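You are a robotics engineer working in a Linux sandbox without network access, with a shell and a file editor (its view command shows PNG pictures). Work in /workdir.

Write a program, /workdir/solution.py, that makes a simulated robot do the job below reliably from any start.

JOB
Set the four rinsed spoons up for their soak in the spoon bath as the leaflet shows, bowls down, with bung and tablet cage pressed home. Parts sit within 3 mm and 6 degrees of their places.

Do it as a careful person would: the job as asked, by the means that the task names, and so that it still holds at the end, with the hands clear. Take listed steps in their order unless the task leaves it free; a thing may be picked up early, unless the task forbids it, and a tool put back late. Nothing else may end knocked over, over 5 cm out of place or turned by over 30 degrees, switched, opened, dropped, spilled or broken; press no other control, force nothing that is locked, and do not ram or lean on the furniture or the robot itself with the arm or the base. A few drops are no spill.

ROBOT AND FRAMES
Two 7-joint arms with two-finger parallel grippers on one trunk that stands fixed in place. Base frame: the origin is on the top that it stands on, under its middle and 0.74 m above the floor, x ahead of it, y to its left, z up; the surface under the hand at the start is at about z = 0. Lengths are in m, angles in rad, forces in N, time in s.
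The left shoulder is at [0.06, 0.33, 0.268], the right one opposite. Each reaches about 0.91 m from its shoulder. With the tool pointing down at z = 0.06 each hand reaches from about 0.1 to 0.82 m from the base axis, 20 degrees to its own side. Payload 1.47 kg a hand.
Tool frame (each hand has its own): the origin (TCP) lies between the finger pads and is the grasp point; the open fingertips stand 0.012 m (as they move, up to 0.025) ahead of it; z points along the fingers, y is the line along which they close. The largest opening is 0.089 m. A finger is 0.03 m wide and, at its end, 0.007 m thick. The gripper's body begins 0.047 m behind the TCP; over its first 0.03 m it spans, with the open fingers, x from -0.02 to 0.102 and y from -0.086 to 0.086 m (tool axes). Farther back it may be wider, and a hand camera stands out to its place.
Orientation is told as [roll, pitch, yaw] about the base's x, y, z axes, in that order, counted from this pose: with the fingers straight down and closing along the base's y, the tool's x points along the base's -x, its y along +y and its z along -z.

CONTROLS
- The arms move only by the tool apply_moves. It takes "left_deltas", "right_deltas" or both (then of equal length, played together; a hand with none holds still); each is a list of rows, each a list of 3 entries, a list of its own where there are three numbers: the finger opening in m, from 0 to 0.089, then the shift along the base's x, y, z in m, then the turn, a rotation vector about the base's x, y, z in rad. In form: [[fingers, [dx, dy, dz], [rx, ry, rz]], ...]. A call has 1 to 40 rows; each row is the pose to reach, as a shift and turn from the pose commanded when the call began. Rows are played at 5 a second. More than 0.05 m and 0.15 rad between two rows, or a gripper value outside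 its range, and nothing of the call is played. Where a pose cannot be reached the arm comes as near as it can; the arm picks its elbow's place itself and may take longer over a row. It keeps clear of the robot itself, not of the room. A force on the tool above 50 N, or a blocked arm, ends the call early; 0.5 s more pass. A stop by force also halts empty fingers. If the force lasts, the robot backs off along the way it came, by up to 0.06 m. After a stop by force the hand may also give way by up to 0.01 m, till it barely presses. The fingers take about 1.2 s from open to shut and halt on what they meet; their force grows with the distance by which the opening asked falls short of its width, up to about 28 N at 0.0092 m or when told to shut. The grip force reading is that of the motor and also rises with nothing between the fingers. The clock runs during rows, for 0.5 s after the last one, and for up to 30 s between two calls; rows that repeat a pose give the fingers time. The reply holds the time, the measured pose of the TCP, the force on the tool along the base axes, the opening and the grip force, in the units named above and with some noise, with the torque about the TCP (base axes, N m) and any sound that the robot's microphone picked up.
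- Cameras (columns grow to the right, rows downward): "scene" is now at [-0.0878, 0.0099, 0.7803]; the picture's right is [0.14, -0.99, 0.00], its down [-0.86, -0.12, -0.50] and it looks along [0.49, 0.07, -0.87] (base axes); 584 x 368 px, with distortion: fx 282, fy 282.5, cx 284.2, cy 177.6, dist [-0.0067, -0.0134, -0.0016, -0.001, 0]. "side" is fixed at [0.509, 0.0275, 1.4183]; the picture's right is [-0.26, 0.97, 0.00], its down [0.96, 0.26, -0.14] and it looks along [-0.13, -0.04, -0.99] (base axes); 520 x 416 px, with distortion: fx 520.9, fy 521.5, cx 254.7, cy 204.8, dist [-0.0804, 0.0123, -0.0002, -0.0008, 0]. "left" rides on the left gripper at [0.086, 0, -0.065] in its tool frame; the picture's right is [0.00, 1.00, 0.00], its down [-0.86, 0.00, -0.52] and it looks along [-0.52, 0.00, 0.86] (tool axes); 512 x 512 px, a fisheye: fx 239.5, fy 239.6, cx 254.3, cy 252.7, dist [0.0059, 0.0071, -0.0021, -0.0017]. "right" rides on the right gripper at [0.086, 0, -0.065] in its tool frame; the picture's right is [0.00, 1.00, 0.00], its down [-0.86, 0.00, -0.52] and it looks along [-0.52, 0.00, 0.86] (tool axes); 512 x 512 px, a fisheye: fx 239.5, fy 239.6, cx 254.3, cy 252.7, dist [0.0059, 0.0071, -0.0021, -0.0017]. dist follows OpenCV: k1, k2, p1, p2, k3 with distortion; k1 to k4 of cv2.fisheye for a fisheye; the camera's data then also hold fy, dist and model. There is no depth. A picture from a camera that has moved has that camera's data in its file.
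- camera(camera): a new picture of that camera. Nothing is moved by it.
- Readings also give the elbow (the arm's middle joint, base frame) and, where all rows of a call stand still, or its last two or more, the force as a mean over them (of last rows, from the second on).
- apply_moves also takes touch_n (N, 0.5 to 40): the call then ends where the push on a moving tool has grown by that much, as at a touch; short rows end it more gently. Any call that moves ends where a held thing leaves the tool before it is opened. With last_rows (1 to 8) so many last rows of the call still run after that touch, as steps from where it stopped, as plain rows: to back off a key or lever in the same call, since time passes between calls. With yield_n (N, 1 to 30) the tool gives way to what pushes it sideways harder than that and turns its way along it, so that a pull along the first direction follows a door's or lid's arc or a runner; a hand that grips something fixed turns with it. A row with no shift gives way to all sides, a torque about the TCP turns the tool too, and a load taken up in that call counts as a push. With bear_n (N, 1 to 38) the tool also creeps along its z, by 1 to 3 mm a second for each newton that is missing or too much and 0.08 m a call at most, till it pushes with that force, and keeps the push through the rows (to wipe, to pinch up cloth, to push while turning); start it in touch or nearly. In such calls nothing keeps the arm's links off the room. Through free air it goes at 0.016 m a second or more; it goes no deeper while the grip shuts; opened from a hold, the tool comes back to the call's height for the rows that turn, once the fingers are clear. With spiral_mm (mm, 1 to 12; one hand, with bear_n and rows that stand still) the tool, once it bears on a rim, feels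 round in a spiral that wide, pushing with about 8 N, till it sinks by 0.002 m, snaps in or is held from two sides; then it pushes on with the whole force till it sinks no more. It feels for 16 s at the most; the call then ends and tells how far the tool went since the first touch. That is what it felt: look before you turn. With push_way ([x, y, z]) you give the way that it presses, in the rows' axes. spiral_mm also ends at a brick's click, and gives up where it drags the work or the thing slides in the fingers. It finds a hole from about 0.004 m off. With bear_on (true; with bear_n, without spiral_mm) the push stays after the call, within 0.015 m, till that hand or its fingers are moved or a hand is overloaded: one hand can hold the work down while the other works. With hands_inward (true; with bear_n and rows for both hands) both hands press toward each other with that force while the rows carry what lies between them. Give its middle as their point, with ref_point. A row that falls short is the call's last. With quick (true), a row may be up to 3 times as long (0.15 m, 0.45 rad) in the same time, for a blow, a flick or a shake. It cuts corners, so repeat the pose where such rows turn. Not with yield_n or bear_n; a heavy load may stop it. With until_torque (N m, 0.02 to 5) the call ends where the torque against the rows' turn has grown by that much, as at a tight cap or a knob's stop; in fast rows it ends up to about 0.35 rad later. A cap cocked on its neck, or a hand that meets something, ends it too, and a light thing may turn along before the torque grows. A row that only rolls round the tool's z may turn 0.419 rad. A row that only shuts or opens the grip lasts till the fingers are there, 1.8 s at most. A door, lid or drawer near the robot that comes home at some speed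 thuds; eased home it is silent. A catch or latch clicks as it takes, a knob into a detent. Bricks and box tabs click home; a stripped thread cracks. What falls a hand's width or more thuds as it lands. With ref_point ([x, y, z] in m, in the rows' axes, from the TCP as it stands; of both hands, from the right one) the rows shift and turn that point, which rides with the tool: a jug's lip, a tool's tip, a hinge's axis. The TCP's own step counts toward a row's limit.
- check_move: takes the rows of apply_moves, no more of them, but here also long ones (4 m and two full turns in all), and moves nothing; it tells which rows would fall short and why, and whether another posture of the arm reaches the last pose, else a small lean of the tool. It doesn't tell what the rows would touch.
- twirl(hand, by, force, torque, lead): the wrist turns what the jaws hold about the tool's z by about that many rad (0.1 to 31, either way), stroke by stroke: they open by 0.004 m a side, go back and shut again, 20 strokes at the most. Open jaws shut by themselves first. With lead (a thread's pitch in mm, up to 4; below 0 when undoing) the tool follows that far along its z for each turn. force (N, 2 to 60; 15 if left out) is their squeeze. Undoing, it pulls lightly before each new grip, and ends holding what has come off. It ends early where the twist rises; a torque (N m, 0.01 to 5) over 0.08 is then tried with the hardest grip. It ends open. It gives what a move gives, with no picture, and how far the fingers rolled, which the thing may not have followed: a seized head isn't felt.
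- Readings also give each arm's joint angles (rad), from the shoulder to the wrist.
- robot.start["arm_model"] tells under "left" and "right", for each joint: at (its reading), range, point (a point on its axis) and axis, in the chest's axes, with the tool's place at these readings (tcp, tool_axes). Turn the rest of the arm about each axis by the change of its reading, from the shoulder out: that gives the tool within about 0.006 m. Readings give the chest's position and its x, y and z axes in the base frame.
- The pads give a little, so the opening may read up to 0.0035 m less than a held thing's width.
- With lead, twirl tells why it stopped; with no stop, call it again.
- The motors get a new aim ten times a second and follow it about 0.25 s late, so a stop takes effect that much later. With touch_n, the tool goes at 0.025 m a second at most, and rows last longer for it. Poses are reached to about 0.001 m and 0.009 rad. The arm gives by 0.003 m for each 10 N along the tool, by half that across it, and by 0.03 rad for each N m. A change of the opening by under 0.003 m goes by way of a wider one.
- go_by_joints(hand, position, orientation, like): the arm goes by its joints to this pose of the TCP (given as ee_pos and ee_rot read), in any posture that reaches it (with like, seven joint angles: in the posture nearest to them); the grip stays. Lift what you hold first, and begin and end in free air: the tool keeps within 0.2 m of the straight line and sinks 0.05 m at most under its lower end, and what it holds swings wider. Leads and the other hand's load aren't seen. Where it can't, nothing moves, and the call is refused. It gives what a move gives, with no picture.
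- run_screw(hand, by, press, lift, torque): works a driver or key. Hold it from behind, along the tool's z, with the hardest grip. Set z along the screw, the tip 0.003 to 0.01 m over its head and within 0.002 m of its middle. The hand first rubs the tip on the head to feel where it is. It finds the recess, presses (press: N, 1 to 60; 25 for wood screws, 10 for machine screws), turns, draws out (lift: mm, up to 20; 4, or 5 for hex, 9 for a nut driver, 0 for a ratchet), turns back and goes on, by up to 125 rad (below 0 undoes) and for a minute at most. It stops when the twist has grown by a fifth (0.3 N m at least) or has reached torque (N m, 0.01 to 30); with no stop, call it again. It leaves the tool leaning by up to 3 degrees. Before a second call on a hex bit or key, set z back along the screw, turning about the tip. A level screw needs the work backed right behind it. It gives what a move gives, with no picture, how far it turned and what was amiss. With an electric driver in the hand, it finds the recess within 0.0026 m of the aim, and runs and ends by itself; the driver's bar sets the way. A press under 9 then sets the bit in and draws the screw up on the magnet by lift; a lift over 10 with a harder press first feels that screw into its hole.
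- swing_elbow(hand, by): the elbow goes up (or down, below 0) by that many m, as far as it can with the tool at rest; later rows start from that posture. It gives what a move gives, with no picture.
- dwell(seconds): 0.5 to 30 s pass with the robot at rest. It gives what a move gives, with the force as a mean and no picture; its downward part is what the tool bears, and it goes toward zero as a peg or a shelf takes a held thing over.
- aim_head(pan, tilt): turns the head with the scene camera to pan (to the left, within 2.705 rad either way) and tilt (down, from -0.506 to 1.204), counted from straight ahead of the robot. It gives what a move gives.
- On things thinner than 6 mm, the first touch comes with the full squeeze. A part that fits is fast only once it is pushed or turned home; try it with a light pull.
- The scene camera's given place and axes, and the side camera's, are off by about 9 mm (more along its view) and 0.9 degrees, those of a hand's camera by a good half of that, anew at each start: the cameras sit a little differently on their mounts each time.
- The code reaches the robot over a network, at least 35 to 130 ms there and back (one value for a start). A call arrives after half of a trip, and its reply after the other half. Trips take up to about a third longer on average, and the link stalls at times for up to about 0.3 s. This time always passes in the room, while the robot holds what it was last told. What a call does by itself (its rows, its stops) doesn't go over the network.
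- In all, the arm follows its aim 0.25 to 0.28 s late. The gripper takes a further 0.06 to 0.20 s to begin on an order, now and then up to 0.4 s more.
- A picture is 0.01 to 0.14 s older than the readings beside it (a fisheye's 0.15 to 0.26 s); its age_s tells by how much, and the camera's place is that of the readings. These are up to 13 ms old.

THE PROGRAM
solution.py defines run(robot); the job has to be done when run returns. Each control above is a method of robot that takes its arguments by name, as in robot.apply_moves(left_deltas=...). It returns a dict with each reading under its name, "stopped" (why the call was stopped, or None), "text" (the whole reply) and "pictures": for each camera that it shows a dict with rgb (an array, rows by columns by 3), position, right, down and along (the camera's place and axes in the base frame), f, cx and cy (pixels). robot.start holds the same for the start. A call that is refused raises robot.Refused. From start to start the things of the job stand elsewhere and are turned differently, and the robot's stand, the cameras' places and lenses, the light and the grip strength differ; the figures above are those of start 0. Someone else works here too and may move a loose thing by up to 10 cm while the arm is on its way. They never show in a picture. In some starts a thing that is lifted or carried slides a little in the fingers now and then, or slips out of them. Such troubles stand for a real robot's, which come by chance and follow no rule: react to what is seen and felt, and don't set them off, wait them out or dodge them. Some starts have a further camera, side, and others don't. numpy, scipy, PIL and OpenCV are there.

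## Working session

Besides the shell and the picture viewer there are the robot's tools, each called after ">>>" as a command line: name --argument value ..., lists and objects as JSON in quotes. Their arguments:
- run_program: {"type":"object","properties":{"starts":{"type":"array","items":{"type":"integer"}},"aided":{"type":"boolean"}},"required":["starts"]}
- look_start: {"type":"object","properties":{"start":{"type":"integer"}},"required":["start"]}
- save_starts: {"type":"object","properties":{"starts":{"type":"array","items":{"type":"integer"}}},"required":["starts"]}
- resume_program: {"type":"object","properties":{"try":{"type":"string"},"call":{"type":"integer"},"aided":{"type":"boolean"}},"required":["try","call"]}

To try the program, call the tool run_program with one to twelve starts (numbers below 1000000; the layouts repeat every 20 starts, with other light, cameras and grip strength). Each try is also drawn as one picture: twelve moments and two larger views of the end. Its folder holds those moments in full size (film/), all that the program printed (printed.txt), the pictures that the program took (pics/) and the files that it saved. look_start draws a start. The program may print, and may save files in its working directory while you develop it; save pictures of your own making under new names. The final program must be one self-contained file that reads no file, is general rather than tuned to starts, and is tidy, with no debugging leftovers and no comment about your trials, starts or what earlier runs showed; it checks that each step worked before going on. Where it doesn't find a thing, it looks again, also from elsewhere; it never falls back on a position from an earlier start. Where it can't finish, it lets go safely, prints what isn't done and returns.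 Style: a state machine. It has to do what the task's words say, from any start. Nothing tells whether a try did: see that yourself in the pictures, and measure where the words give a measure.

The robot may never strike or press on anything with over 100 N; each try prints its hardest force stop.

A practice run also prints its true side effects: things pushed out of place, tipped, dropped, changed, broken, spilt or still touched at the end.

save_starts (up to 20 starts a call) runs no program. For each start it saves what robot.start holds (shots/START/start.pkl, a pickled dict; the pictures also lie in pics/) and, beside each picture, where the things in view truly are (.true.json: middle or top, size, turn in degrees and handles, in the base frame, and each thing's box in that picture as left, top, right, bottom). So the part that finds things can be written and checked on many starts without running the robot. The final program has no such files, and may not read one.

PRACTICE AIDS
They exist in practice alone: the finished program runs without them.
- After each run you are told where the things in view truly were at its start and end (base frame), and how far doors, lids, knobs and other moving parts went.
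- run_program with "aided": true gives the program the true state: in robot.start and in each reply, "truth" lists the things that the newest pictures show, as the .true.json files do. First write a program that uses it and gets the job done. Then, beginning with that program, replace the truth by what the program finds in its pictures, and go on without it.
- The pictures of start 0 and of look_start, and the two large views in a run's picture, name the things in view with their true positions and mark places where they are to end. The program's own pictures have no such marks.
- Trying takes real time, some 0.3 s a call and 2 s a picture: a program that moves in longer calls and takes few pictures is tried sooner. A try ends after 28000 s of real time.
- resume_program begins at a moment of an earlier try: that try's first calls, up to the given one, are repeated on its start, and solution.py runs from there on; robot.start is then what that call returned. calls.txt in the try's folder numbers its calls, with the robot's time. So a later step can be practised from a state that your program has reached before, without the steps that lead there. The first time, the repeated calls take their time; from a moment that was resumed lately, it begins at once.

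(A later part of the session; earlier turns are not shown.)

```bash
cd /workdir && cat src/d_arm.py src/e_parts.py
```

```text
# ---------------------------------------------------------------- the arms

WIDE, HIGH = 0.089, 0.28


def tool_yaw(axes):
    return np.arctan2(-axes[0, 1], axes[1, 1])


def backed(tool, height):
    """The tool drawn back along its fingers, or nearly, until it is that high."""
    way = -tool.axes[:, 2] * [1, 1, 0] / max(-tool.axes[2, 2], 0.8) + Z
    rise = max(height - tool.pos[2], 0)
    return tool + (way * min(rise, 0.12) + Z * max(rise - 0.12, 0))


class Arm:
    """One arm: its readings, its kinematics and its ways to move."""

    def __init__(self, robot, side):
        self.robot, self.side = robot, side
        self.model = {key: np.array(value) for key, value in robot.start["arm_model"][side].items()}
        self.chest = Pose(robot.start["chest position"], np.transpose(robot.start["chest axes"]))
        self.shoulder = self.chest(self.model["point"][0])
        self.outward = np.sign(self.shoulder[1])
        self.mount, self.bias = np.zeros(6), np.zeros(3)
        self.grip = WIDE
        self.take(robot.start)

    def take(self, reply, aim=None):
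        """Notes the readings, and the commanded pose, round which the tool wanders by a millimetre."""
        self.reply = reply
        angles = Rotation.from_euler("xyz", reply[self.side + "_ee_rot"])
        self.tool = Pose(reply[self.side + "_ee_pos"] - self.bias, angles.as_matrix() @ TOOL_DOWN)
        self.aim = aim or self.tool
        self.width = reply[self.side + "_grip_width"]
        self.joints = np.array(reply[self.side + "_joint angles"])
        self.force = np.array(reply.get(self.side + "_mean force", reply[self.side + "_ft_force"]))
        return reply

    def forward(self, joints):
        """The tool's pose at these joint angles, and its Jacobian."""
        link, points, axes = self.chest, [], []
        for point, axis, angle in zip(self.model["point"], self.model["axis"], joints - self.model["at"]):
            points.append(link(point))
            axes.append(link.axes @ axis)
            step = turn(axis * angle)
            link = link * Pose(point - step @ point, step)
        tool = link * Pose(self.model["tcp"], self.model["tool_axes"].T)
        return tool, np.vstack([np.cross(axes, tool.pos - points).T, np.transpose(axes)])

    def facing(self, pos):
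        """The tool's yaw at which the camera points away from the shoulder."""
        return bearing(pos - self.shoulder) + np.pi

    def twist(self, tool):
        return wrap(tool_yaw(tool.axes) - self.facing(tool.pos))

    def posture(self, goal):
        """How strained the arm is at the goal (infinite if out of reach), and its joint angles there."""
        mirror = -self.model["axis"][0][2]
        low, high = self.model["range"].T + np.array([[0.1], [-0.1]])
        best = (np.inf, None)
        for swivel in (0.0, -0.7, 0.7):
            q = np.array([-mirror * bearing(goal.pos - self.shoulder) - swivel, -0.3, swivel, 2.2, swivel / 2, 1.2, mirror * self.twist(goal)])
            for _ in range(30):
                tool, jacobian = self.forward(q)
                error = np.r_[goal.pos - tool.pos, cv2.Rodrigues(goal.axes @ tool.axes.T)[0].ravel()]
                weight = np.array([0, 0, 1, 0, 1, 0, 0]) + 400.0 * ((q < low) | (q > high))
                wish = np.where(weight > 1, np.clip(q, low, high), 0) - q
                step = np.linalg.solve(1e6 * jacobian.T @ jacobian + np.diag(weight + 2), 1e6 * jacobian.T @ error + weight * wish)
                q = q + step * min(1.0, 0.4 / np.abs(step).max())
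                if np.abs(step).max() < 0.004:
                    break
            if np.linalg.norm(error) < 0.002 and np.maximum(low - q, q - high).max() < 0.06:
                strain = q[2] ** 2 + q[4] ** 2 + 4 * max(0, abs(q[6]) - 2.5) + 4 * max(0, 0.9 - q[3]) + 2 * max(0, q[3] - 2.8)
                best = min(best, (strain, q), key=lambda option: option[0])
                if strain < 0.3:
                    break
        return best

    def path(self, start, goal, step):
        """Poses on a straight line, turning the way round that the wrist can go."""
        spin = self.twist(goal) - self.twist(start) + wrap(self.facing(goal.pos) - self.facing(start.pos))
        spin = wrap(spin) if abs(wrap(spin)) < 0.4 else spin
        spin *= np.linalg.norm(start.offset(goal)[3:]) > 0.4
        lean = turn_vector(turn(-spin * Z) @ goal.axes @ start.axes.T)
        count = int(max(np.linalg.norm(goal.pos - start.pos) / step, (abs(spin) + np.linalg.norm(lean)) / 0.12)) + 1
        return [Pose(start.pos + k * (goal.pos - start.pos), turn(k * spin * Z) @ turn(k * lean) @ start.axes)
                for k in np.arange(1, count + 1) / count]

    def rows(self, poses):
        return {self.side + "_deltas": [[float(self.grip), (pose.pos - self.aim.pos).tolist(),
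                                         turn_vector(pose.axes @ self.aim.axes.T).tolist()] for pose in poses]}

    def play(self, poses, **options):
        start, goal = self.aim, poses[-1]
        reply = self.take(self.robot.apply_moves(**self.rows(poses), **options))
        way = goal.pos - start.pos
        if "row's line" in str(reply["stopped"]):
            goal = Pose(start.pos + unit(way) * (unit(way) @ (self.tool.pos - start.pos)), self.tool.axes)
        elif reply["stopped"] or "out of reach" in reply["text"] or not self.at(goal, 10 * MM, 0.08):
            return reply
        lag = goal.offset(self.tool)
        excess = max(0, 1 - 1.5 * MM / (np.linalg.norm(lag[:3]) + 1e-9))
        self.aim = goal.nudged((0.2 * (np.linalg.norm(way) > 5 * MM) + 0.5 * excess) * lag)
        return reply

    def can_reach(self, goal):
        """Whether the robot itself leaves room for the tool at the goal."""
        text = self.robot.check_move(**self.rows([goal]))["text"]
        return "fall short" not in text or "another posture" in text

    def can_follow(self, stops):
        """Whether the arm can go straight from stop to stop, from its present posture."""
        poses = [pose for a, b in zip([self.aim, *stops], stops) for pose in self.path(a, b, 0.04)]
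        return "fall short" not in self.robot.check_move(**self.rows(some(np.array(poses), 40)))["text"]

    def at(self, goal, shift=3 * MM, angle=0.03):
        offset = self.tool.offset(goal)
        return np.linalg.norm(offset[:3]) < shift and np.linalg.norm(offset[3:]) < angle

    def move(self, goal, step=0.03, rest=0, **options):
        """Goes straight to the goal; returns whether it got there unstopped."""
        while True:
            poses = self.path(self.aim, goal, step) + [goal] * rest
            if self.play(poses[:24], **options)["stopped"]:
                return False
            if len(poses) <= 24:
                return self.at(goal, 8 * MM, 0.06)
            if not self.at(poses[23], 8 * MM, 0.06):
                return False

    def fingers(self, opening):
        self.grip = opening
        self.play([self.aim])

    def swing(self, goal):
        """Goes by the joints through free air; returns whether it got there."""
        _, joints = self.posture(goal)
        if joints is None:
            return False
        try:
            self.take(self.robot.go_by_joints(hand=self.side, position=(goal.pos + self.bias).tolist(), like=joints.tolist(),
                                              orientation=Rotation.from_matrix(goal.axes @ TOOL_DOWN).as_euler("xyz").tolist()))
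        except self.robot.Refused:
            return False
        return self.at(goal, 8 * MM, 0.06)

    def rise(self):
        """Draws back to above everything on the table."""
        return self.tool.pos[2] > HIGH - 0.03 or self.move(backed(self.aim, HIGH))

    def straighten(self):
        """Points the tool down again, high over the arm's own half of the table."""
        place = np.array([0.36, 0.15 * self.outward, 0.34])
        return self.swing(Pose(place, tool_axes(self.facing(place))))

    def park(self, aside=0.0):
        rest = Pose([0.30, 0.50 * self.outward, 0.36], tool_axes(1.9 * self.outward))
        if not self.at(rest, 0.02, 0.2):
            if aside:
                self.move(self.aim + aside * self.outward * Y)
            self.rise()
            self.swing(rest)

    def look(self):
        self.take(self.robot.dwell(seconds=0.5), self.aim)
        picture = self.robot.camera(camera=self.side)["pictures"][self.side]
        return View(picture, self.tool + self.bias, self.width, self.mount).mapped(Pose(-self.bias))

    def viewpoint(self, eye, twist, pitch):
        axes = tool_axes(self.facing(eye) + twist * self.outward, pitch)
        return Pose(eye - axes @ CAMERA_PLACE, axes)


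# ---------------------------------------------------------------- the parts

WHITE, BLACK = [(0.1, -0.04, -0.08), (1, 0.04, 0.08)], [(-3, -0.05, -0.05), (-0.7, 0.05, 0.06)]
GREEN, BLUE = [(-0.8, -0.8, -0.2), (0.1, -0.4, 0.05)], [(-1.5, -0.1, 0.2), (-0.2, 0.05, 0.9)]
BROWN, RED = [(-3, 0, -0.1), (-0.7, 0.15, 0.03)], [(-1, 0.6, -0.7), (0, 1.3, -0.3)]
STEEL = [(-0.6, -0.04, -0.05), (1, 0.04, 0.06)]
# How far a fit may move a part that stands level, and one that lies anyhow.
LEVEL, LOOSE = [4 * MM, 4 * MM, 0.7 * MM, 0.003, 0.003, 0.03], [4 * MM, 4 * MM, 4 * MM, 0.1, 0.06, 0.06]


@dataclass(eq=False)
class Part:
    """One thing to set into the bath. Sizes are in mm, in its own frame: x along it, z up from its foot."""
    name: str
    shape: Shape
    colour: list
    seat: tuple  # x, y, z and yaw in the bath's frame
    rests: tuple  # heights at which it stands level: on the table, and in its rack or the bath
    holds: list  # x, fingertip height and width of each place to grip it when upright
    typical: float  # what a good sighting scores
    pinches: tuple = (0,)  # x of each place to grip it when it has fallen over
    snaps: bool = False
    pose: Pose = None
    origin: Pose = None
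    level: bool = True
    seated: bool = False
    tries: int = 0
    misses: int = 0
    failed: list = field(default_factory=list)  # grasps that did not come off
    doubts: list = field(default_factory=list)  # poses at which it proved not to lie

    @property
    def round(self):
        return self.shape in (BUNG, TABLET, CAGE)

    @property
    def spans_bath(self):
        return not self.round and self.shape is not SPOON

    @property
    def hover(self):
        """A height of its foot at which it is still clear of its seat."""
        return 0.03 if self.round else 0.058

    def seats(self, bath):
        """All its poses in the bath that look like the leaflet."""
        count = 1 if self.shape is SPOON else 16 if self.shape in (BUNG, TABLET) else 2
        return [bath * Pose(np.array(self.seat[:3]) * MM, turn((self.seat[3] + n * 2 * np.pi / count) * Z)) for n in range(count)]

    def nearest_seat(self, bath):
        return min(self.seats(bath), key=lambda seat: np.linalg.norm(seat.offset(self.pose)[3:]))

    def trust(self, pose):
        """Falls with each time that it was not found to lie like this."""
        return 0.6 ** sum(np.linalg.norm(pose(self.shape.middle) - doubt(self.shape.middle)) < 12 * MM
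                          and pose.axes[:, 2] @ doubt.axes[:, 2] > 0.9 for doubt in self.doubts)

    def settled(self, pose, level=False):
        """The pose kept out of the table and made exactly level if it nearly is, and whether it is."""
        height = min(self.rests, key=lambda rest: abs(rest * MM - pose.pos[2])) * MM
        if level or abs(pose.pos[2] - height) < 3 * MM and pose.axes[2, 2] > 0.99 and (self.round or abs(pose.axes[2, 0]) < 0.03):
            return Pose([*pose.pos[:2], height], turn(bearing(pose.axes[:, 0]) * Z)), True
        return pose + max(0, -pose(self.shape.points)[:, 2].min()) * Z, False

    def lies(self):
        """The ways it may lie, in groups: attitudes, yaws, whether it is level then, and how likely that is."""
        yaws = np.radians(np.arange(0, 360, 20 if self.round else 2.5))
        yield [Pose(height * MM * Z) for height in self.rests], yaws[:1 if self.round else 72 if self.spans_bath else 144], True, 1.0
        if not self.origin:
            return
        if self.round:
            rolls = {BUNG: (35, 75, 119, 150, 180), TABLET: (30, 60, 90), CAGE: (30, 60, 90, 135, 180)}[self.shape]
            ends = [(height, height) for height in (0, 6, 14, 24, 36)]
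        else:
            rolls = (0, 50, 90, 135) if self.spans_bath else (0, 60, -60, 180)
            ends = list(itertools.product((0, 13, 26, 39, 52), repeat=2))
        for roll in rolls:
            poses = [Pose(axes=turn((a - b) / 190 * Y) @ turn(np.radians(roll) * X)) for a, b in ends]
            rolled = self.shape.points @ turn(np.radians(roll) * X)[2]
            yield [pose + ((a + b) / 2 * MM - rolled.min()) * Z for pose, (a, b) in zip(poses, ends)], yaws, False, 0.9 if roll in (0, 90, 119, 180) else 0.75


def list_parts():
    """The parts in the leaflet's order."""
    combs = [("blue comb", 12.4, BLUE, 33, 0.15), ("white comb", 22.7, WHITE, -67, 0.13)]
    spoons = [("white spoon", WHITE, -70.5), ("first brown spoon", BROWN, -23.5), ("second brown spoon", BROWN, 23.5), ("red spoon", RED, 70.5)]
    return [Part("bung", BUNG, BLACK, (*DRAIN, 7, 0), (0, 6), [(x, 8, 15.7) for x in (0, -7, 7)], 0.28, snaps=True),
            Part("tablet", TABLET, WHITE, (*RING, 6, 0), (0, 6), [(x, 5, 22.6) for x in (0, -7, 7)], 0.38),
            Part("tablet cage", CAGE, GREEN, (*RING, 6, 0), (0, 6), [(x, 4, 36.5) for x in (0, -7, 7)], 0.5, snaps=True),
            *(Part(name, comb(gap), colour, (0, y, 6, 0), (0, 4), [(x, 12, 4.7) for x in (0, -20, 20, -40, 40, -55, 55)], typical, (0, -47, 47, -90, 90))
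              for name, gap, colour, y, typical in combs),
            *(Part(name, SPOON, colour, (x, -1.4, 25, np.pi / 2), (0, 23), [(12.5, -0.4, 9.1)], 0.26, (12, -10, -28, 30, -65, 75))
              for name, colour, x in spoons),
            Part("weight bar", BAR, STEEL, (0, -17, 31, 0), (0, 4), [(0, 14, 8.1), (-47, 2, 8.1), (47, 2, 8.1)], 0.17, (0, -38, 38, -55, 55, -80, 80))]


def turned_to_slots(pose, views):
    """The cage's pose turned to match its slots, and how clearly they show."""
    grid = np.array([[[x, y, 17] for x in np.arange(-3, 4) * 3.25] for y in range(-6, 7, 3)]) * MM
    poses = [pose.nudged([0, 0, 0, 0, 0, yaw]) for yaw in np.radians(np.arange(0, 180, 1.5))]
    points = np.array([p(grid) for p in poses]).reshape(-1, 7, 3)
    stripes = np.array([1, -2, 2, -2, 2, -2, 1]) / 6
    contrasts = [(tone(view.colours(view.pixels(points)))[..., 0] @ stripes).reshape(len(poses), -1).mean(1)
                 for view in views if view.shows(pose(grid[2])).all()] or [np.zeros(len(poses))]
    best = np.argmax(np.sum(contrasts, 0))
    return poses[best], np.max(contrasts, 0)[best]


def refine(part, pose, views, spread, screens=(), reaches=(7, 4, 2.5, 1.5)):
    """Fits the part to the nearest views; returns its pose and a score that also counts the cage's slots."""
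    views = sorted(views, key=lambda view: np.linalg.norm(view.camera.pos - pose.pos))[:6]
    pose, score = fit(part.shape, pose, views, spread, reaches, screens)
    if part.shape is CAGE and pose.axes[2, 2] > 0.97:
        pose, clarity = turned_to_slots(pose, views)
        score *= np.clip(clarity / 0.06, 0.2, 1)
    return pose, score


@dataclass
class Sighting:
    pose: Pose
    level: bool
    promise: float  # what colour and likelihood make of the fit's score
    quality: float = 0.0  # near 1 for a true one


def held_pose(part, held, views):
    """Where the part sits in the tool's frame, now that it may have slid in the fingers."""
    views, ends = [view.mapped(~view.tool) for view in views], part.shape.across(held.axes[1])
    guesses = [(0, 0, 1.0)] + [(x, 0, 0.8) for x in range(-14, 15, 2) if x] + [(0, z, 0.65 if part.spans_bath else 0.8) for z in range(2, 11, 2)]
    if not part.round:
        guesses += [(x, z, 0.6) for x in range(-10, 11, 2) for z in (4, 7) if x]
    found = []
    for x, z, chance in guesses:
        pose, score = fit(ends, held + [x * MM, 0, z * MM], views, [7e-4, 7e-4 if part.round else 2e-4, 4e-4, 1e-3, 7e-3, 1e-3], (3, 2, 2))
        found.append((score * chance, pose))
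    _, pose = max(found, key=lambda guess: guess[0])
    return pose if part.round else fit(part.shape, pose, views, [1e-5, 7e-4, 1e-5, 1e-3, 1e-4, 5e-3], (3, 2))[0]
```

```bash
cd /workdir && cat src/f_plan.py src/g_table.py
```

```text
# ---------------------------------------------------------------- planning

MEETING = np.array([0.36, 0.0, 0.33])
STANDBY, ASIDE = 0.11, 0.14  # how far back from its grasp a hand waits, and how far aside it makes way
DETOUR = 7  # what it costs to set a part down on the way and grip it anew
PITCHES = (0, 0.2, -0.2, 0.4, -0.38, -0.55, 0.6, 0.9)


def posts(points):
    """The highest point over each small patch of the table, with a post of points under it."""
    points = points[np.argsort(-points[:, 2])]
    tops = points[np.unique((points[:, :2] / (4 * MM)).round(), axis=0, return_index=True)[1]]
    return np.concatenate([tops[tops[:, 2] > drop] - drop * Z for drop in np.arange(0, 0.5, 0.02)])


def robot_posts(arms):
    """Points on the head's mast and on the columns that carry the arms."""
    circle = np.array([heading(angle) for angle in np.arange(0, 2 * np.pi, 0.15)])
    rings = [0.058 * circle + 0.45 * Z, 0.035 * circle + [0.043, 0, 0.45]]
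    rings += [radius * circle + [*arm.shoulder[:2], top] for arm in arms for radius, top in ((0.062, 0.33), (0.071, 0.015))]
    return posts(np.concatenate(rings))


def gripper_prisms(opening):
    """The gripper and the way it came: (x from, x to, half width, front, margin) in the tool's frame."""
    fingers = [(-0.015, 0.015, opening / 2 + out * MM, tip_reach(opening) - up * MM, 0)
               for up, out in ((0, 8), (15, 11), (35, 17), (45, 33))]
    return np.array(fingers + [(-0.02, 0.102, 0.086, -0.047, 4 * MM), (-0.048, 0.048, 0.048, -0.077, 6 * MM)], np.float32)


def gripper_points(opening):
    """Points on the gripper, in the tool's frame."""
    return np.array([point for low, high, half, front, _ in gripper_prisms(opening) for point in
                     itertools.product(np.linspace(low, high, 7), np.linspace(-half, half, 7), front - np.arange(0, 0.07, 0.015))])


def clearance(tool, opening, obstacles):
    """The gap between the gripper and the nearest obstacle point, below 0 where they overlap."""
    x, y, z = (~tool)(obstacles).astype(np.float32).T
    near = (np.abs(x - 0.03) < 0.12) & (np.abs(y) < 0.125) & (z < 0.065)
    x, y, z = x[near], np.abs(y[near]), z[near]
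    return min(np.max([low - x, x - high, y - half, z - front], 0).min(initial=0.04) - margin
               for low, high, half, front, margin in gripper_prisms(opening))


def lowest(tool, opening):
    """The height of the gripper's lowest corner."""
    low, high, half, front, margin = gripper_prisms(opening).T
    x, y, z = tool.axes[2]
    return tool.pos[2] + np.min(np.minimum(x * low, x * high) - abs(y) * half + z * front - margin)


def crowding(gap):
    """What it costs to work with so small a gap."""
    return 3 * max(0, 1 - gap / (7 * MM)) ** 2 + max(0, 1 - gap / (20 * MM))


def cheapest(options, *extras, limit=25):
    """Yields the (cost, item) options, the cheapest first; each extra cost of an item is worked out only when needed."""
    queue = [(cost, number, 0, item) for number, (cost, item) in enumerate(options)]
    heapq.heapify(queue)
    while queue and queue[0][0] < limit:
        cost, number, stage, item = heapq.heappop(queue)
        if stage == len(extras):
            yield cost, item
        else:
            heapq.heappush(queue, (cost + extras[stage](item), number, stage + 1, item))


def first(options, count):
    return itertools.islice(options, count)


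def around(points, centre, radius=0.28):
    return points[np.linalg.norm(points[:, :2] - centre[:2], axis=1) < radius]


@dataclass(eq=False)
class Grasp:
    hold: Pose  # the tool in the part's frame
    width: float
    opening: float
    cost: float
    upright: bool = True
    arm: Arm = None
    sure: bool = True  # whether the fingers shut on the width expected


def upright_grasps(part, first_yaw=0.0):
    """The grasps from above in which the part can go into the bath."""
    yaws = first_yaw + np.arange(24) * np.pi / 12 if part.round else [0, np.pi]
    for (x, tips, width), yaw, pitch, gap in itertools.product(part.holds, yaws, PITCHES, (9, 5)):
        axes = tool_axes(yaw, pitch)
        raised = 0 if part.shape is SPOON else max(0, 15 * abs(np.sin(pitch)) + 1.5 - tips)
        tip = x * (heading(yaw) if part.round else X) + (tips + raised) * Z
        cost = 3 * abs(pitch) + 0.2 * abs(x) if part.round else 5 * abs(pitch) + 0.012 * abs(x - part.holds[0][0])
        cost += 0.3 * raised + 0.1 * (9 - gap) + 2 * (tips < part.holds[0][1])
        yield Grasp(Pose(tip * MM, axes).back(tip_reach(width * MM)), width * MM, (width + 2 * gap) * MM, cost)


def pinch_grasps(part, floor):
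    """Grasps from above on a part that lies anyhow, to set it down the right way up or to hand it over."""
    axis, points = part.pose.axes[:, 2 if part.round else 0], part.pose(part.shape.cloud)
    floor = max(floor - MM, points[:, 2].min() - 3 * MM)
    yaws = bearing(axis) + np.arange(0, 6.2, np.pi / 8 if abs(axis[2]) > 0.95 else np.pi)
    for x, yaw in itertools.product(part.pinches, yaws):
        frame = Pose(part.pose(part.shape.middle + x * MM * X), turn(yaw * Z))
        section = (~frame)(points)
        section = section[np.abs(section[:, 0]) < 13 * MM]
        sides = [section[side * section[:, 1] > (side * section[:, 1]).max() - MM].mean(0) for side in (1, -1)]
        width = np.ptp(section[:, 1])
        contact = frame(np.mean(sides, 0) * [part.round, 1, 1] - abs(sides[0][2] - sides[1][2]) / 2 * Z)
        for pitch, gap, shift in itertools.product(PITCHES, (9 * MM, 5 * MM), (0, -7 * MM, 7 * MM)):
            tool = Pose(contact, tool_axes(yaw, pitch)).nudged([shift, 0, 8 * MM - tip_reach(width), 0, 0, 0])
            raised = max(0, floor - lowest(tool, width))
            if raised * np.cos(pitch) < 6.2 * MM:
                cost = DETOUR + abs(pitch) + 0.1 * (9 + (raised + 2 * abs(shift) - gap) / MM) + 0.015 * abs(x)
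                yield Grasp(~part.pose * (tool + raised * Z), width, width + 2 * gap, cost, upright=False)


def followed(grasp, part, pose, floor):
    """The grasp carried over to a newly measured pose of the part."""
    if grasp.upright:
        return replace(grasp, hold=Pose(axes=pose.axes.T @ part.pose.axes) * grasp.hold) if part.round else grasp
    tool = part.pose * grasp.hold + (pose(part.shape.middle) - part.pose(part.shape.middle))
    return min((replace(other, arm=grasp.arm) for other in pinch_grasps(replace(part, pose=pose), floor)), default=grasp, key=lambda other:
               unlikeness(tool, pose * other.hold) + 30 * abs(other.opening - other.width - grasp.opening + grasp.width))


def unlikeness(pose, other):
    return np.linalg.norm(pose.offset(other) * [30, 30, 30, 1, 1, 1])


def squared(held, width):
    """The held pose of a long part, with its flanks turned flat against the pads."""
    axis = max([*held.axes.T, *-held.axes.T], key=lambda axis: axis[1])
    pivot = Pose((tip_reach(width) - 4 * MM) * Z)
    return pivot * Pose(axes=turn(np.cross(axis, Y))) * ~pivot * held if axis[1] > 0.94 else held


def resting_pitch(part, held):
    """The tool's pitch at which the held part is most nearly upright or level, and what the table leaves wanting."""
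    axis = held.axes[:, 2] if part.round else np.cross(Y, held.axes[:, 0]) * np.sign(held.axes[0, 0])
    beyond = wrap(np.arctan2(axis[0], -axis[2]) - 0.3)
    if part.shape is TABLET:
        beyond = wrap(2 * beyond) / 2
    return 0.3 + np.clip(beyond, -0.75, 0.75), max(0, abs(beyond) - 0.75)


def takings(part, giving):
    """The upright grasps on a long part that another hand has room for beside this one, the cheapest first."""
    giver = giving.hold(gripper_points(giving.opening))
    options = [(grasp.cost, grasp) for grasp in upright_grasps(part) if np.abs(giving.hold.axes[:, 1]).max() > 0.94]
    return cheapest(options, lambda grasp: crowding(clearance(grasp.hold, grasp.opening, giver) / 2 - MM), limit=DETOUR)


def meetings(part, giving, taking, obstacles):
    """Poses of the part in the air at which two arms can both grip it, the easiest first."""
    options, grasps = [], (giving, taking)
    offered = np.r_[part.shape.points, giving.hold(gripper_points(giving.width))]
    for yaw, pitch, roll in itertools.product(np.arange(12) * np.pi / 6, (0, 0.6, -0.6), np.arange(12) * np.pi / 6):
        pose = Pose(axes=turn(yaw * Z) @ turn(pitch * Y) @ turn(roll * X))
        pose += MEETING - pose((giving.hold.pos + taking.hold.pos) / 2)
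        options.append((sum(2 + (pose * grasp.hold).axes[:, 2] @ [-0.4, 1.5 * grasp.arm.outward, 0.8] for grasp in grasps), pose))

    def risk(pose):
        way = [(pose * taking.hold).back(STANDBY) + aside * taking.arm.outward * Y for aside in np.linspace(0, ASIDE, 5)]
        return crowding(min(*(clearance(tool, taking.opening, pose(offered)) for tool in way),
                            *(clearance(pose * grasp.hold, WIDE, obstacles) for grasp in grasps)) - 0.012)

    return cheapest(options, risk, lambda pose: sum(grasp.arm.posture(pose * grasp.hold)[0] for grasp in grasps), limit=9)


def routes(arm, goal, obstacles, load):
    """Lists of stops that lead the tool and the points of its load over the obstacles, the best first."""
    obstacles = np.where(obstacles[:, 2:] > 0.08, obstacles * [1, 1, 1.35], obstacles)
    tree, start, options = cKDTree(obstacles), arm.aim, []
    open_place = np.array([max(0.34, min(start.pos[0], goal.pos[0])), (start.pos[1] + goal.pos[1]) / 2])
    for extra, detour in itertools.product((0, 0.04, 0.08, 0.12, 0.16, 0.2, 0.24, -0.09), (False, True)):
        height = min(max(min(start.pos[2], 0.22), goal.pos[2]) + extra, 0.36)
        stops = [backed(start, height), backed(goal, height)]
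        if detour:
            stops[1:1] = [Pose([*open_place, max(height, stop.pos[2])], stop.axes) for stop in stops]
        options.append((3 * abs(extra) + 0.3 * detour, stops))

    def risk(stops):
        poses = [pose for a, b in zip(stops, stops[1:]) for pose in arm.path(a, b, 0.025)]
        costs = [crowding(min(clearance(pose, arm.width, obstacles), tree.query(pose(load), distance_upper_bound=0.04)[0].min()) - 6 * MM)
                 for pose in poses]
        return 0.5 * np.max(costs) + 2 * np.mean(costs)

    best = None
    for cost, stops in cheapest(options, risk, limit=np.inf):
        best = cost if best is None else best
        if cost < best + 3:
            yield [*stops, goal]


# ---------------------------------------------------------------- the table

TABLE = np.array([0.02, -0.56]), np.array([0.74, 0.56])
MIDDLE = np.array([0.36, 0.0, 0.0])
RELEASE_GAP, LOW = 9 * MM, 0.068


class Table:
    """What is known about the bath, the parts and whatever else stands about."""

    def __init__(self, arms):
        self.parts, self.bath, self.overview = list_parts(), None, []
        self.clutter, self.fixtures = np.zeros((0, 3)), robot_posts(arms)

    def waiting(self):
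        return [part for part in self.parts if not part.seated]

    def others(self, part):
        return [other for other in self.parts if other.pose and other is not part]

    def in_bath(self, pose):
        return np.abs((~self.bath)(pose.pos)[:2]).max() < 0.11

    def floor(self, pose):
        return FLOOR * self.in_bath(pose)

    def obstacles(self, part):
        """Points on everything but the part and what it is to cover."""
        others = [other.pose(other.shape.cloud) for other in self.others(part) if not (other.seated and other.seat == part.seat)]
        return np.concatenate([self.clutter, self.fixtures, self.bath(BATH.points), self.bath(GUIDES), *others])

    def screens(self, part):
        """The other parts in the bath, which may hide something."""
        return [(other.shape, other.pose) for other in self.others(part) if self.in_bath(other.pose)]

    def explained(self, points):
        """Which points lie over the bath, a part or the rack round it."""
        ours = np.abs((~self.bath)(points)[:, :2]).max(1) < 0.13
        for part in self.others(None):
            ours |= cKDTree(part.pose(part.shape.skin)[:, :2]).query(points[:, :2])[0] < (12 if part.round else 27) * MM
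        return ours

    def note_clutter(self, clouds):
        sure, unsure = confirmed(clouds)
        self.clutter = posts(np.r_[sure[~self.explained(sure) | (sure[:, 2] > LOW)], unsure[~self.explained(unsure)]])

    def note(self, part, sighting):
        """Notes where a part lies; the first time, it leaves the clutter and tells where its rack is."""
        part.pose, part.level = part.settled(sighting.pose, sighting.level)
        if not part.origin:
            part.origin = part.pose
            self.clutter = self.clutter[~self.explained(self.clutter) | (self.clutter[:, 2] > LOW)]
            if part.pose.pos[2] > MM and not part.round:
                self.fixtures = np.r_[self.fixtures, posts(part.pose(SPOON_RAILS if part.shape is SPOON else COMB_RAILS))]

    def chance(self, part, pose):
        """How well it goes with the bath and the other parts that the part should lie like this."""
        points = (~self.bath * pose)(part.shape.points)
        outset = np.abs(points[points[:, 2] < 0.042, :2]).max(1) - HALF_BATH
        if (outset < -4 * MM).any() and ((outset > 8 * MM).any() or not part.origin):
            return 0.0
        shares = [np.mean(other.shape.tree.query((~other.pose * pose)(part.shape.skin), distance_upper_bound=4 * MM)[0] < 1)
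                  for other in self.others(part)]
        return np.clip(1.3 - 2 * sum(shares), 0, 1)

    def familiar(self, part, pose):
        """How well the pose fits something else that was there from the beginning."""
        if not part.origin or any(np.linalg.norm((other.origin(part.shape.middle) - pose(part.shape.middle))[:2]) < 12 * MM
                                  for other in self.parts if other.origin and other.shape is part.shape):
            return 0.0
        views = sorted(self.overview, key=lambda view: np.linalg.norm(view.camera.pos - pose.pos))[:4]
        return fit(part.shape, pose, views, [MM, MM, MM, 0.005, 0.005, 0.005], (2, 1.5))[1]

    def judged(self, part, sightings, views):
        """The sightings fitted to the views and rated, the best first."""
        rated = []
        for sighting in sightings:
            spread = [4 * MM, 4 * MM, 2 * MM, *LEVEL[3:]] if sighting.level else LOOSE
            pose, score = refine(part, sighting.pose, views, spread, self.screens(part), (4, 3, 2, 1.5))
            score -= max(0, self.familiar(part, pose) - 0.25 * score)
            rated.append(replace(sighting, pose=pose, quality=score * sighting.promise * self.chance(part, pose) * part.trust(pose)))
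        return sorted(rated, key=lambda sighting: -sighting.quality)

    def sightings(self, part, chart, views):
        """Places in the chart where the part may lie, the best first."""
        found = []
        for attitudes, yaws, level, likelihood in part.lies():
            places = (place for place in chart.search(part.shape, part.colour, attitudes, yaws, 40) if self.chance(part, place[0]) > 0.3)
            found += [Sighting(pose, level, agreement * likelihood / part.typical) for pose, agreement in first(places, 6)]
        return self.judged(part, found, views)

    def track_bath(self, views, screens):
        """Brings the pose of the bath and of what is in it up to date; returns whether it was seen."""
        spread = [5 * MM, 5 * MM, 0.7 * MM, 0.001, 0.001, 0.03]
        pose, score = fit(MARKED_BATH, self.bath, views, spread, (7, 4, 2.5, 1.5), screens)
        if score < 0.45:
            pose, _ = find_bath(views[-1:], self.bath.pos - 0.14, self.bath.pos + 0.14)
            pose, score = fit(MARKED_BATH, nearest_turn(pose or self.bath, self.bath), views[-1:], spread, (4, 2.5, 1.5))
        if score < 0.4:
            return False
        for part in self.parts:
            if part.seated:
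                part.pose = pose * ~self.bath * part.pose
        self.bath = pose
        return True

    def check(self, part, views):
        """Notes by sight whether the part sits where it should."""
        seat = part.nearest_seat(self.bath)
        part.pose, score = refine(part, seat, views, LEVEL, self.screens(part))
        offset = seat.offset(part.pose)
        part.level = True
        part.seated = part.snaps or (score > 0.2 and np.linalg.norm(offset[:3]) < 2.5 * MM and (part.round or abs(offset[5]) < 0.08))

    def seats(self, part, grasp):
        """The part's seats that suit the grasp, with what each costs, the cheapest first."""
        arm, hold, obstacles = grasp.arm, grasp.hold, around(self.obstacles(part), self.bath.pos)
        options = [(0.05 * abs(arm.twist(seat * hold) - arm.twist(arm.tool)), seat)
                   for seat in part.seats(self.bath) if lowest(seat * hold, grasp.width) > FLOOR]
        return cheapest(options, lambda seat: crowding(clearance(seat * hold, grasp.width + RELEASE_GAP, obstacles) + 2 * MM),
                        lambda seat: arm.posture(seat * hold)[0], limit=2 * DETOUR)

    def seating_cost(self, part, grasp):
        return next(self.seats(part, grasp), [2 * DETOUR])[0] / 2

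    def grasps(self, part, arms):
        """The grasps on the part with what each costs, counting what has to follow, the cheapest first."""
        pose, floor, obstacles = part.pose, self.floor(part.pose), around(self.obstacles(part), part.pose.pos)
        grasps = [] if part.round and part.level else list(pinch_grasps(part, floor))
        if part.level or not part.round:
            column = min(arms, key=lambda arm: np.linalg.norm(arm.shoulder - pose.pos)).shoulder
            grasps += [grasp for grasp in upright_grasps(part, bearing((~pose)(column))) if (pose * grasp.hold).axes[2, 2] < -0.55
                       and lowest(pose * grasp.hold, grasp.opening) > floor - 1.5 * MM]

        def effort(grasp):
            tool = pose * grasp.hold
            repeats = sum(0.3 + 2 * np.exp(-4 * unlikeness(tool, old) ** 2) for arm, old in part.failed if arm is grasp.arm)
            return repeats + 3 * max(0, -grasp.arm.outward * tool.pos[1]) + 20 * tool.axes[2, 1] ** 2

        def sequel(grasp):
            if grasp.upright:
                return self.seating_cost(part, grasp)
            if part.round:
                return 4 * resting_pitch(part, ~grasp.hold)[1]
            return next(takings(part, grasp), [DETOUR])[0]

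        return cheapest([(grasp.cost, replace(grasp, arm=arm)) for grasp in grasps for arm in arms], effort,
                        lambda grasp: crowding(clearance(pose * grasp.hold, grasp.opening, obstacles)),
                        lambda grasp: max(grasp.arm.posture((pose * grasp.hold).back(back))[0] for back in (0, STANDBY)), sequel, limit=35)

    def free_places(self, part, grasp, held):
        """Poses of the tool at which the held part comes to rest on the open table, the best first."""
        arm, obstacles, options = grasp.arm, self.obstacles(part), []
        points, tree, (pitch, wanting) = held(part.shape.points), cKDTree(obstacles[:, :2]), resting_pitch(part, held)
        grid = np.array(list(itertools.product(np.arange(0.21, 0.61, 0.03), np.arange(-0.39, 0.4, 0.03), [0])))
        grid = grid[np.abs((~self.bath)(grid)[:, :2]).max(1) > 0.13]
        for yaw in np.arange(12) * np.pi / 6:
            tool = Pose(axes=tool_axes(yaw, pitch))
            tool += -min(tool(points)[:, 2].min(), lowest(tool, grasp.width) - MM) * Z
            room = tree.query((grid[:, None] + tool(some(points, 30)))[..., :2], distance_upper_bound=0.08)[0].min(1)
            options += [(2 * crowding(gap / 4) + 3 * np.linalg.norm(place - MIDDLE) + 0.2 * abs(arm.twist(tool + place)), tool + place)
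                        for place, gap in zip(grid, room) if gap > 0.012]

        def room_to_turn_on(tool):
            if wanting < 0.7:
                return 0
            again = Pose((tool * held)(part.shape.middle), tool_axes(tool_yaw(tool.axes), 0.6 - pitch)).back(0.017)
            return min(4, crowding(clearance(again, grasp.opening, around(obstacles, tool.pos))) + arm.posture(again)[0])

        return cheapest(options, lambda tool: crowding(clearance(tool, grasp.opening, around(obstacles, tool.pos))),
                        lambda tool: arm.posture(tool)[0], room_to_turn_on)
```

```bash
cd /workdir && cp -r runs/020_start* data/ && cat src/dbg.py lv.py q.py && ls data/020_start3 && du -sh data runs
```

```text
import json, time as _time, traceback, pickle, random as _random
LOG = []
TAG = ['']
JOB = []
DROP = {}
def _j(v):
    if isinstance(v, Pose): return dict(pos=v.pos.tolist(), axes=v.axes.tolist())
    if isinstance(v, np.ndarray): return v.tolist()
    if isinstance(v, (np.floating, np.integer, np.bool_)): return v.item()
    if isinstance(v, (list, tuple)): return [_j(u) for u in v]
    if isinstance(v, dict): return {k: _j(u) for k, u in v.items()}
    if isinstance(v, (str, int, float, bool)) or v is None: return v
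    return getattr(v, 'name', getattr(v, 'side', None))
def note(tag, **k): LOG.append(dict(tag=tag, **_j(k)))
class Spy:
    def __init__(self, robot): self.r, self.start, self.Refused, self.n, self.pic = robot, robot.start, robot.Refused, 0, 0
    def __getattr__(self, name):
        def call(**k):
            self.n += 1; job = JOB[0]; drop = False
            if name == 'apply_moves' and job.held is not None and TAG[0] == 'carry' and job.part.name in DROP and job.arm.side + '_deltas' in k:
                key = job.arm.side + '_deltas'; rows = k[key]; n = DROP[job.part.name]
                if n < len(rows):
                    rows = (rows + rows[-1:])[:n + 2]; drop = True; del DROP[job.part.name]
                    k[key] = [[job.arm.width + 0.01 if i >= n else r[0], r[1], r[2]] for i, r in enumerate(rows)]
                else: DROP[job.part.name] -= len(rows)
            try: r = getattr(self.r, name)(**k)
            except self.Refused as e:
                note('refused', call=name, n=self.n, why=str(e)[:200]); raise
            if drop:
                self.n += 1; r = self.r.apply_moves(**{key: [[0, [0, 0, 0], [0, 0, 0]]]}); r['stopped'] = 'INJECTED drop'
            if name == 'camera':
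                self.pic += 1; a = [a for a in job.arms if a.side == k['camera']][0]
                note(TAG[0], pic=self.pic, n=self.n, side=a.side, pos=a.tool.pos + a.bias, axes=a.tool.axes, w=a.width, truth=r.get('truth', []), mount=a.mount, bias=a.bias)
            elif name == 'check_move': note('check', n=self.n, text=r['text'])
            elif name != 'dwell':
                s = k.get('hand') or ('left' if 'left_deltas' in k else 'right')
                note('call', call=name, n=self.n, side=s, t=r['time'], pos=r[s + '_ee_pos'], rot=r[s + '_ee_rot'], w=r[s + '_grip_width'], F=r[s + '_ft_force'], T=r[s + '_torque'], aim=[a for a in job.arms if a.side == s][0].aim, last=(k.get(s + '_deltas') or [None])[-1], q=r[s + '_joint angles'], stop=r['stopped'], heard=r.get('heard'), goal=k.get('position'), gori=k.get('orientation'),
                     opt={a: b for a, b in k.items() if a in ('touch_n', 'bear_n', 'spiral_mm')}, text=[l for l in r['text'].split('\n') if not l.startswith(('left_', 'right_', 'chest', 'head', 'time', 'truth', 'stopped', 'heard')) and 'joints allow' not in l])
            return r
        return call
def _state(name):
    f = getattr(Job, name)
    def g(self):
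        TAG[0] = name; t = _time.process_time(); T = self.table
        note('state', state=name, name=self.part and self.part.name, n=self.arms[0].robot.n, pose=self.part and self.part.pose, level=self.part and self.part.level, bath=T.bath, held=self.held, seat=self.seat,
             **(dict(poses={p.name: p.pose for p in T.parts}, seated=[p.name for p in T.parts if p.seated]) if name in ('find', 'inspect', 'reach') else {}))
        try: r = f(self)
        except GiveUp as e:
            note('giveup', why=str(e))
            if not SKIP or self.held or name == 'survey': raise
            print('skip', e); self.part.seated = self.part.snaps = True; self.part.pose = Pose([2, 2, 0]); r = self.choose
        note('cpu', state=name, s=_time.process_time() - t)
        if name == 'survey' and len(T.clutter):
            note('parts', poses={p.name: p.pose for p in T.parts}, mounts={a.side: a.mount for a in self.arms}, bias={a.side: a.bias for a in self.arms}, bath=T.bath); np.savez('clutter.npz', clutter=T.clutter.astype(np.float32), fixtures=T.fixtures.astype(np.float32))
        if name == 'choose' and r == self.reach and self.part.name == UNTIL: return self.finish
        if name == 'release': json.dump(LOG, open('log.json', 'w'))
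        return r
    g.__name__ = name; setattr(Job, name, g)
for _n in 'survey choose find reach grip withdraw offer take_over carry align feel insert missed release inspect put_back dropped stop finish'.split(): _state(_n)
def _spy(owner, name, show):
    f = getattr(owner, name) if owner else globals()[name]
    def g(*a, **k):
        r = f(*a, **k); note(name, **show(a, r)); return r
    setattr(owner, name, g) if owner else globals().__setitem__(name, g)
_spy(Job, 'plan', lambda a, r: dict(side=r.arm.side, tool=a[0].part.pose * r.hold, hold=r.hold, opening=r.opening, upright=r.upright, width=r.width, gap=clearance(a[0].part.pose * r.hold, r.opening, a[0].table.obstacles(a[0].part))))
_spy(Table, 'track_bath', lambda a, r: dict(ok=r, bath=a[0].bath))
_spy(None, 'held_pose', lambda a, r: dict(held=a[1], best=r))
_spy(Table, 'judged', lambda a, r: dict(name=a[1].name, found=[(s.quality, s.pose, s.level, s.promise) for s in r[:5]], views=len(a[3])))
_refine = refine
def refine(*a, **k):
    r = _refine(*a, **k)
    if TAG[0] not in ('survey', 'find'): note('refine', name=a[0].name, was=a[1], pose=r[0], score=r[1])
    return r
def run(robot):
    job = Job(Spy(robot)); JOB.append(job)
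    rnd = _random.Random(str(robot.start['left_joint angles']) + str(robot.start['pictures']['left']['cx']) + str(SEED))
    for p in rnd.sample([p for p in job.table.parts if any(w in p.name for w in INJECT)], COUNT): DROP[p.name] = rnd.randint(2, 16)
    try: job.run()
    except Exception: print(traceback.format_exc()[-900:])
    finally: json.dump(LOG, open('log.json', 'w'))
INJECT, COUNT, SEED, SKIP, UNTIL = [], 0, 0, False, None
"""log viewer: lv.py dir [from_n to_n] ; brief by default"""
import sys,json,glob,numpy as np,cv2
np.set_printoptions(linewidth=200,suppress=True,precision=1)
NAMES={'bung':'drain bung','tablet':'sterilising tablet','tablet cage':'tablet cage','blue comb':'blue comb','white comb':'white comb','white spoon':'white dosing spoon','first brown spoon':'brown dosing spoon','second brown spoon':'brown dosing spoon','red spoon':'red dosing spoon','weight bar':'steel weight bar'}
def find(a):
    g=sorted(glob.glob(f'/workdir/runs/*{a}')+glob.glob(f'/workdir/data/*{a}'),key=lambda s:s.split('/')[-1]);return g[-1]
def mm(v): return np.array(v)*1000
def yaw(p): a=np.array(p['axes']);return np.degrees(np.arctan2(a[1,0],a[0,0]))
def tilt(p): return np.degrees(np.arccos(min(1,np.array(p['axes'])[2,2])))
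def ps(p): return 'None' if not p else f"{mm(p['pos'])} y{yaw(p):.1f} t{tilt(p):.1f}"
def load(d):
    L=json.load(open(d+'/log.json'));fs=[f for f in sorted(glob.glob(d+'/pics/*.png')) if 'scene' not in f and '/000_' not in f and 'side' not in f]
    name=None
    for e in L:
        if e['tag']=='state': name=e['name']
        if 'pic' in e: e['file']=fs[e['pic']-1] if e['pic']<=len(fs) else None
        e['part']=name
    return L
def brief(L):
    line='';cur=0
    for e in L:
        t=e['tag']
        if t=='state':
            if e['name']!=cur and e['state']!='choose':
                print(line);cur=e['name'];line=f"{cur}@{e['n']}:"
            if e['state']!='choose': line+=' '+e['state']
        elif t=='plan':
            a=np.array(e['tool']['axes']);line+=f"({e['side'][0]}{'' if e.get('upright',1) else ' PINCH'} p{np.arcsin(a[2,0]):.1f} x{e['hold']['pos'][0]*1000:.0f} g{e['gap']*1000:.0f})"
        elif t=='held_pose':
            dd=mm(e['best']['pos'])-mm(e['held']['pos']);line+=f"{dd}"
        elif t=='judged' and cur: line+=f" q{e['found'][0][0]:.2f}/t{tilt(e['found'][0][1]):.0f}" if e['found'] else ' q-'
        elif t=='giveup': line+=' GIVEUP'
        elif t=='refine': line+=f" {e['score']:.2f}"
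        elif t=='call' and e['stop'] and 'touch_n' not in e['opt']: line+=f" !{e['n']}:{str(e['stop'])[:25]}"
        elif t=='call' and e['heard']: line+=f" <{str(e['heard'])[:14]}>"
        elif t=='refused': line+=f" refused{e['n']}"
        elif t=='track_bath' and not e['ok']: line+=' nobath'
    print(line)
def full(L,a,b):
    n=0
    for e in L:
        n=e.get('n',n);t=e['tag']
        if not a<=n<=b: continue
        if 'pic' in e:
            ts=[u for u in e['truth'] if u['name'] in(NAMES.get(e['part']),'spoon bath')]
            print(n,'pic',e['pic'],e['side'][0],*[f"| {u['name'][:9]} {mm(u['centre'])} y{u['yaw']} t{u['tilt']} f{u['foot_top_z'][0]*1000:.0f}" for u in ts])
        elif t=='state': print(n,'==',e['state'],e['name'],ps(e['pose']) if e['state'] in('reach','grip','find','choose') else '')
        elif t=='call': print(n,e['call'][:5],e['side'][0],f"t{e['t']:.0f}",mm(e['pos']),np.round(e['rot'],2).tolist(),f"w{e['w']*1000:.1f}",np.array(e['F']),*[x for x in(e['opt'],e['stop'] and str(e['stop'])[:30],e['heard']) if x],*[x[:90] for x in e['text'] if x and 'short' in x])
        elif t=='check': print(n,'check',e['text'][:70].replace('\n',' '))
        elif t=='refused': print(n,'refused',e['why'][:100])
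        elif t=='refine': print('   refine',e['name'],ps(e['pose']),f"{e['score']:.2f}")
        elif t=='track_bath': print('   bath',e['ok'],ps(e['bath']))
        elif t=='held_pose': print('   held',mm(e['held']['pos']),mm(e['best']['pos']))
        elif t=='plan': print('   plan',e['side'],mm(e['tool']['pos']),mm(e['hold']['pos']),f"gap {e['gap']*1000:.0f}")
        elif t=='judged': print('   sight',e['name'],*[f"| {q:.2f} {ps(p)}" for q,p,*_ in e['found'][:3]])
        elif t not in('cpu','parts'): print('  ',t,{k:v for k,v in e.items() if k not in('tag','part','poses')})
if __name__=='__main__':
    L=load(find(sys.argv[1]))
    full(L,int(sys.argv[2]),int(sys.argv[3])) if len(sys.argv)>2 else brief(L)
from lv import *
import re,io,contextlib
for a in sys.argv[1:]:
    b=io.StringIO()
    with contextlib.redirect_stdout(b): brief(load(find(a)))
    print('#',a)
    for l in b.getvalue().split('\n'):
        if not l or l.startswith('None@0: survey') and len(l)<16: continue
        m=re.fullmatch(r'.*@\d+: reach\(\w p-?0.0 x-?\d+ g\d+\) \S+ \S+ grip carry align\[([^]]*)\] (?:feel )?insert( <snap>)? release (\S+)( finish)?',l)
        if m and np.abs(np.array(m[1].split(),float)).max()<2 and float(m[3])>.3: continue
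        print(l[:520])
calls.txt
clutter.npz
film
film.png
log.json
pics
printed.txt
solution.py
1.2G	data
1.2G	runs
```

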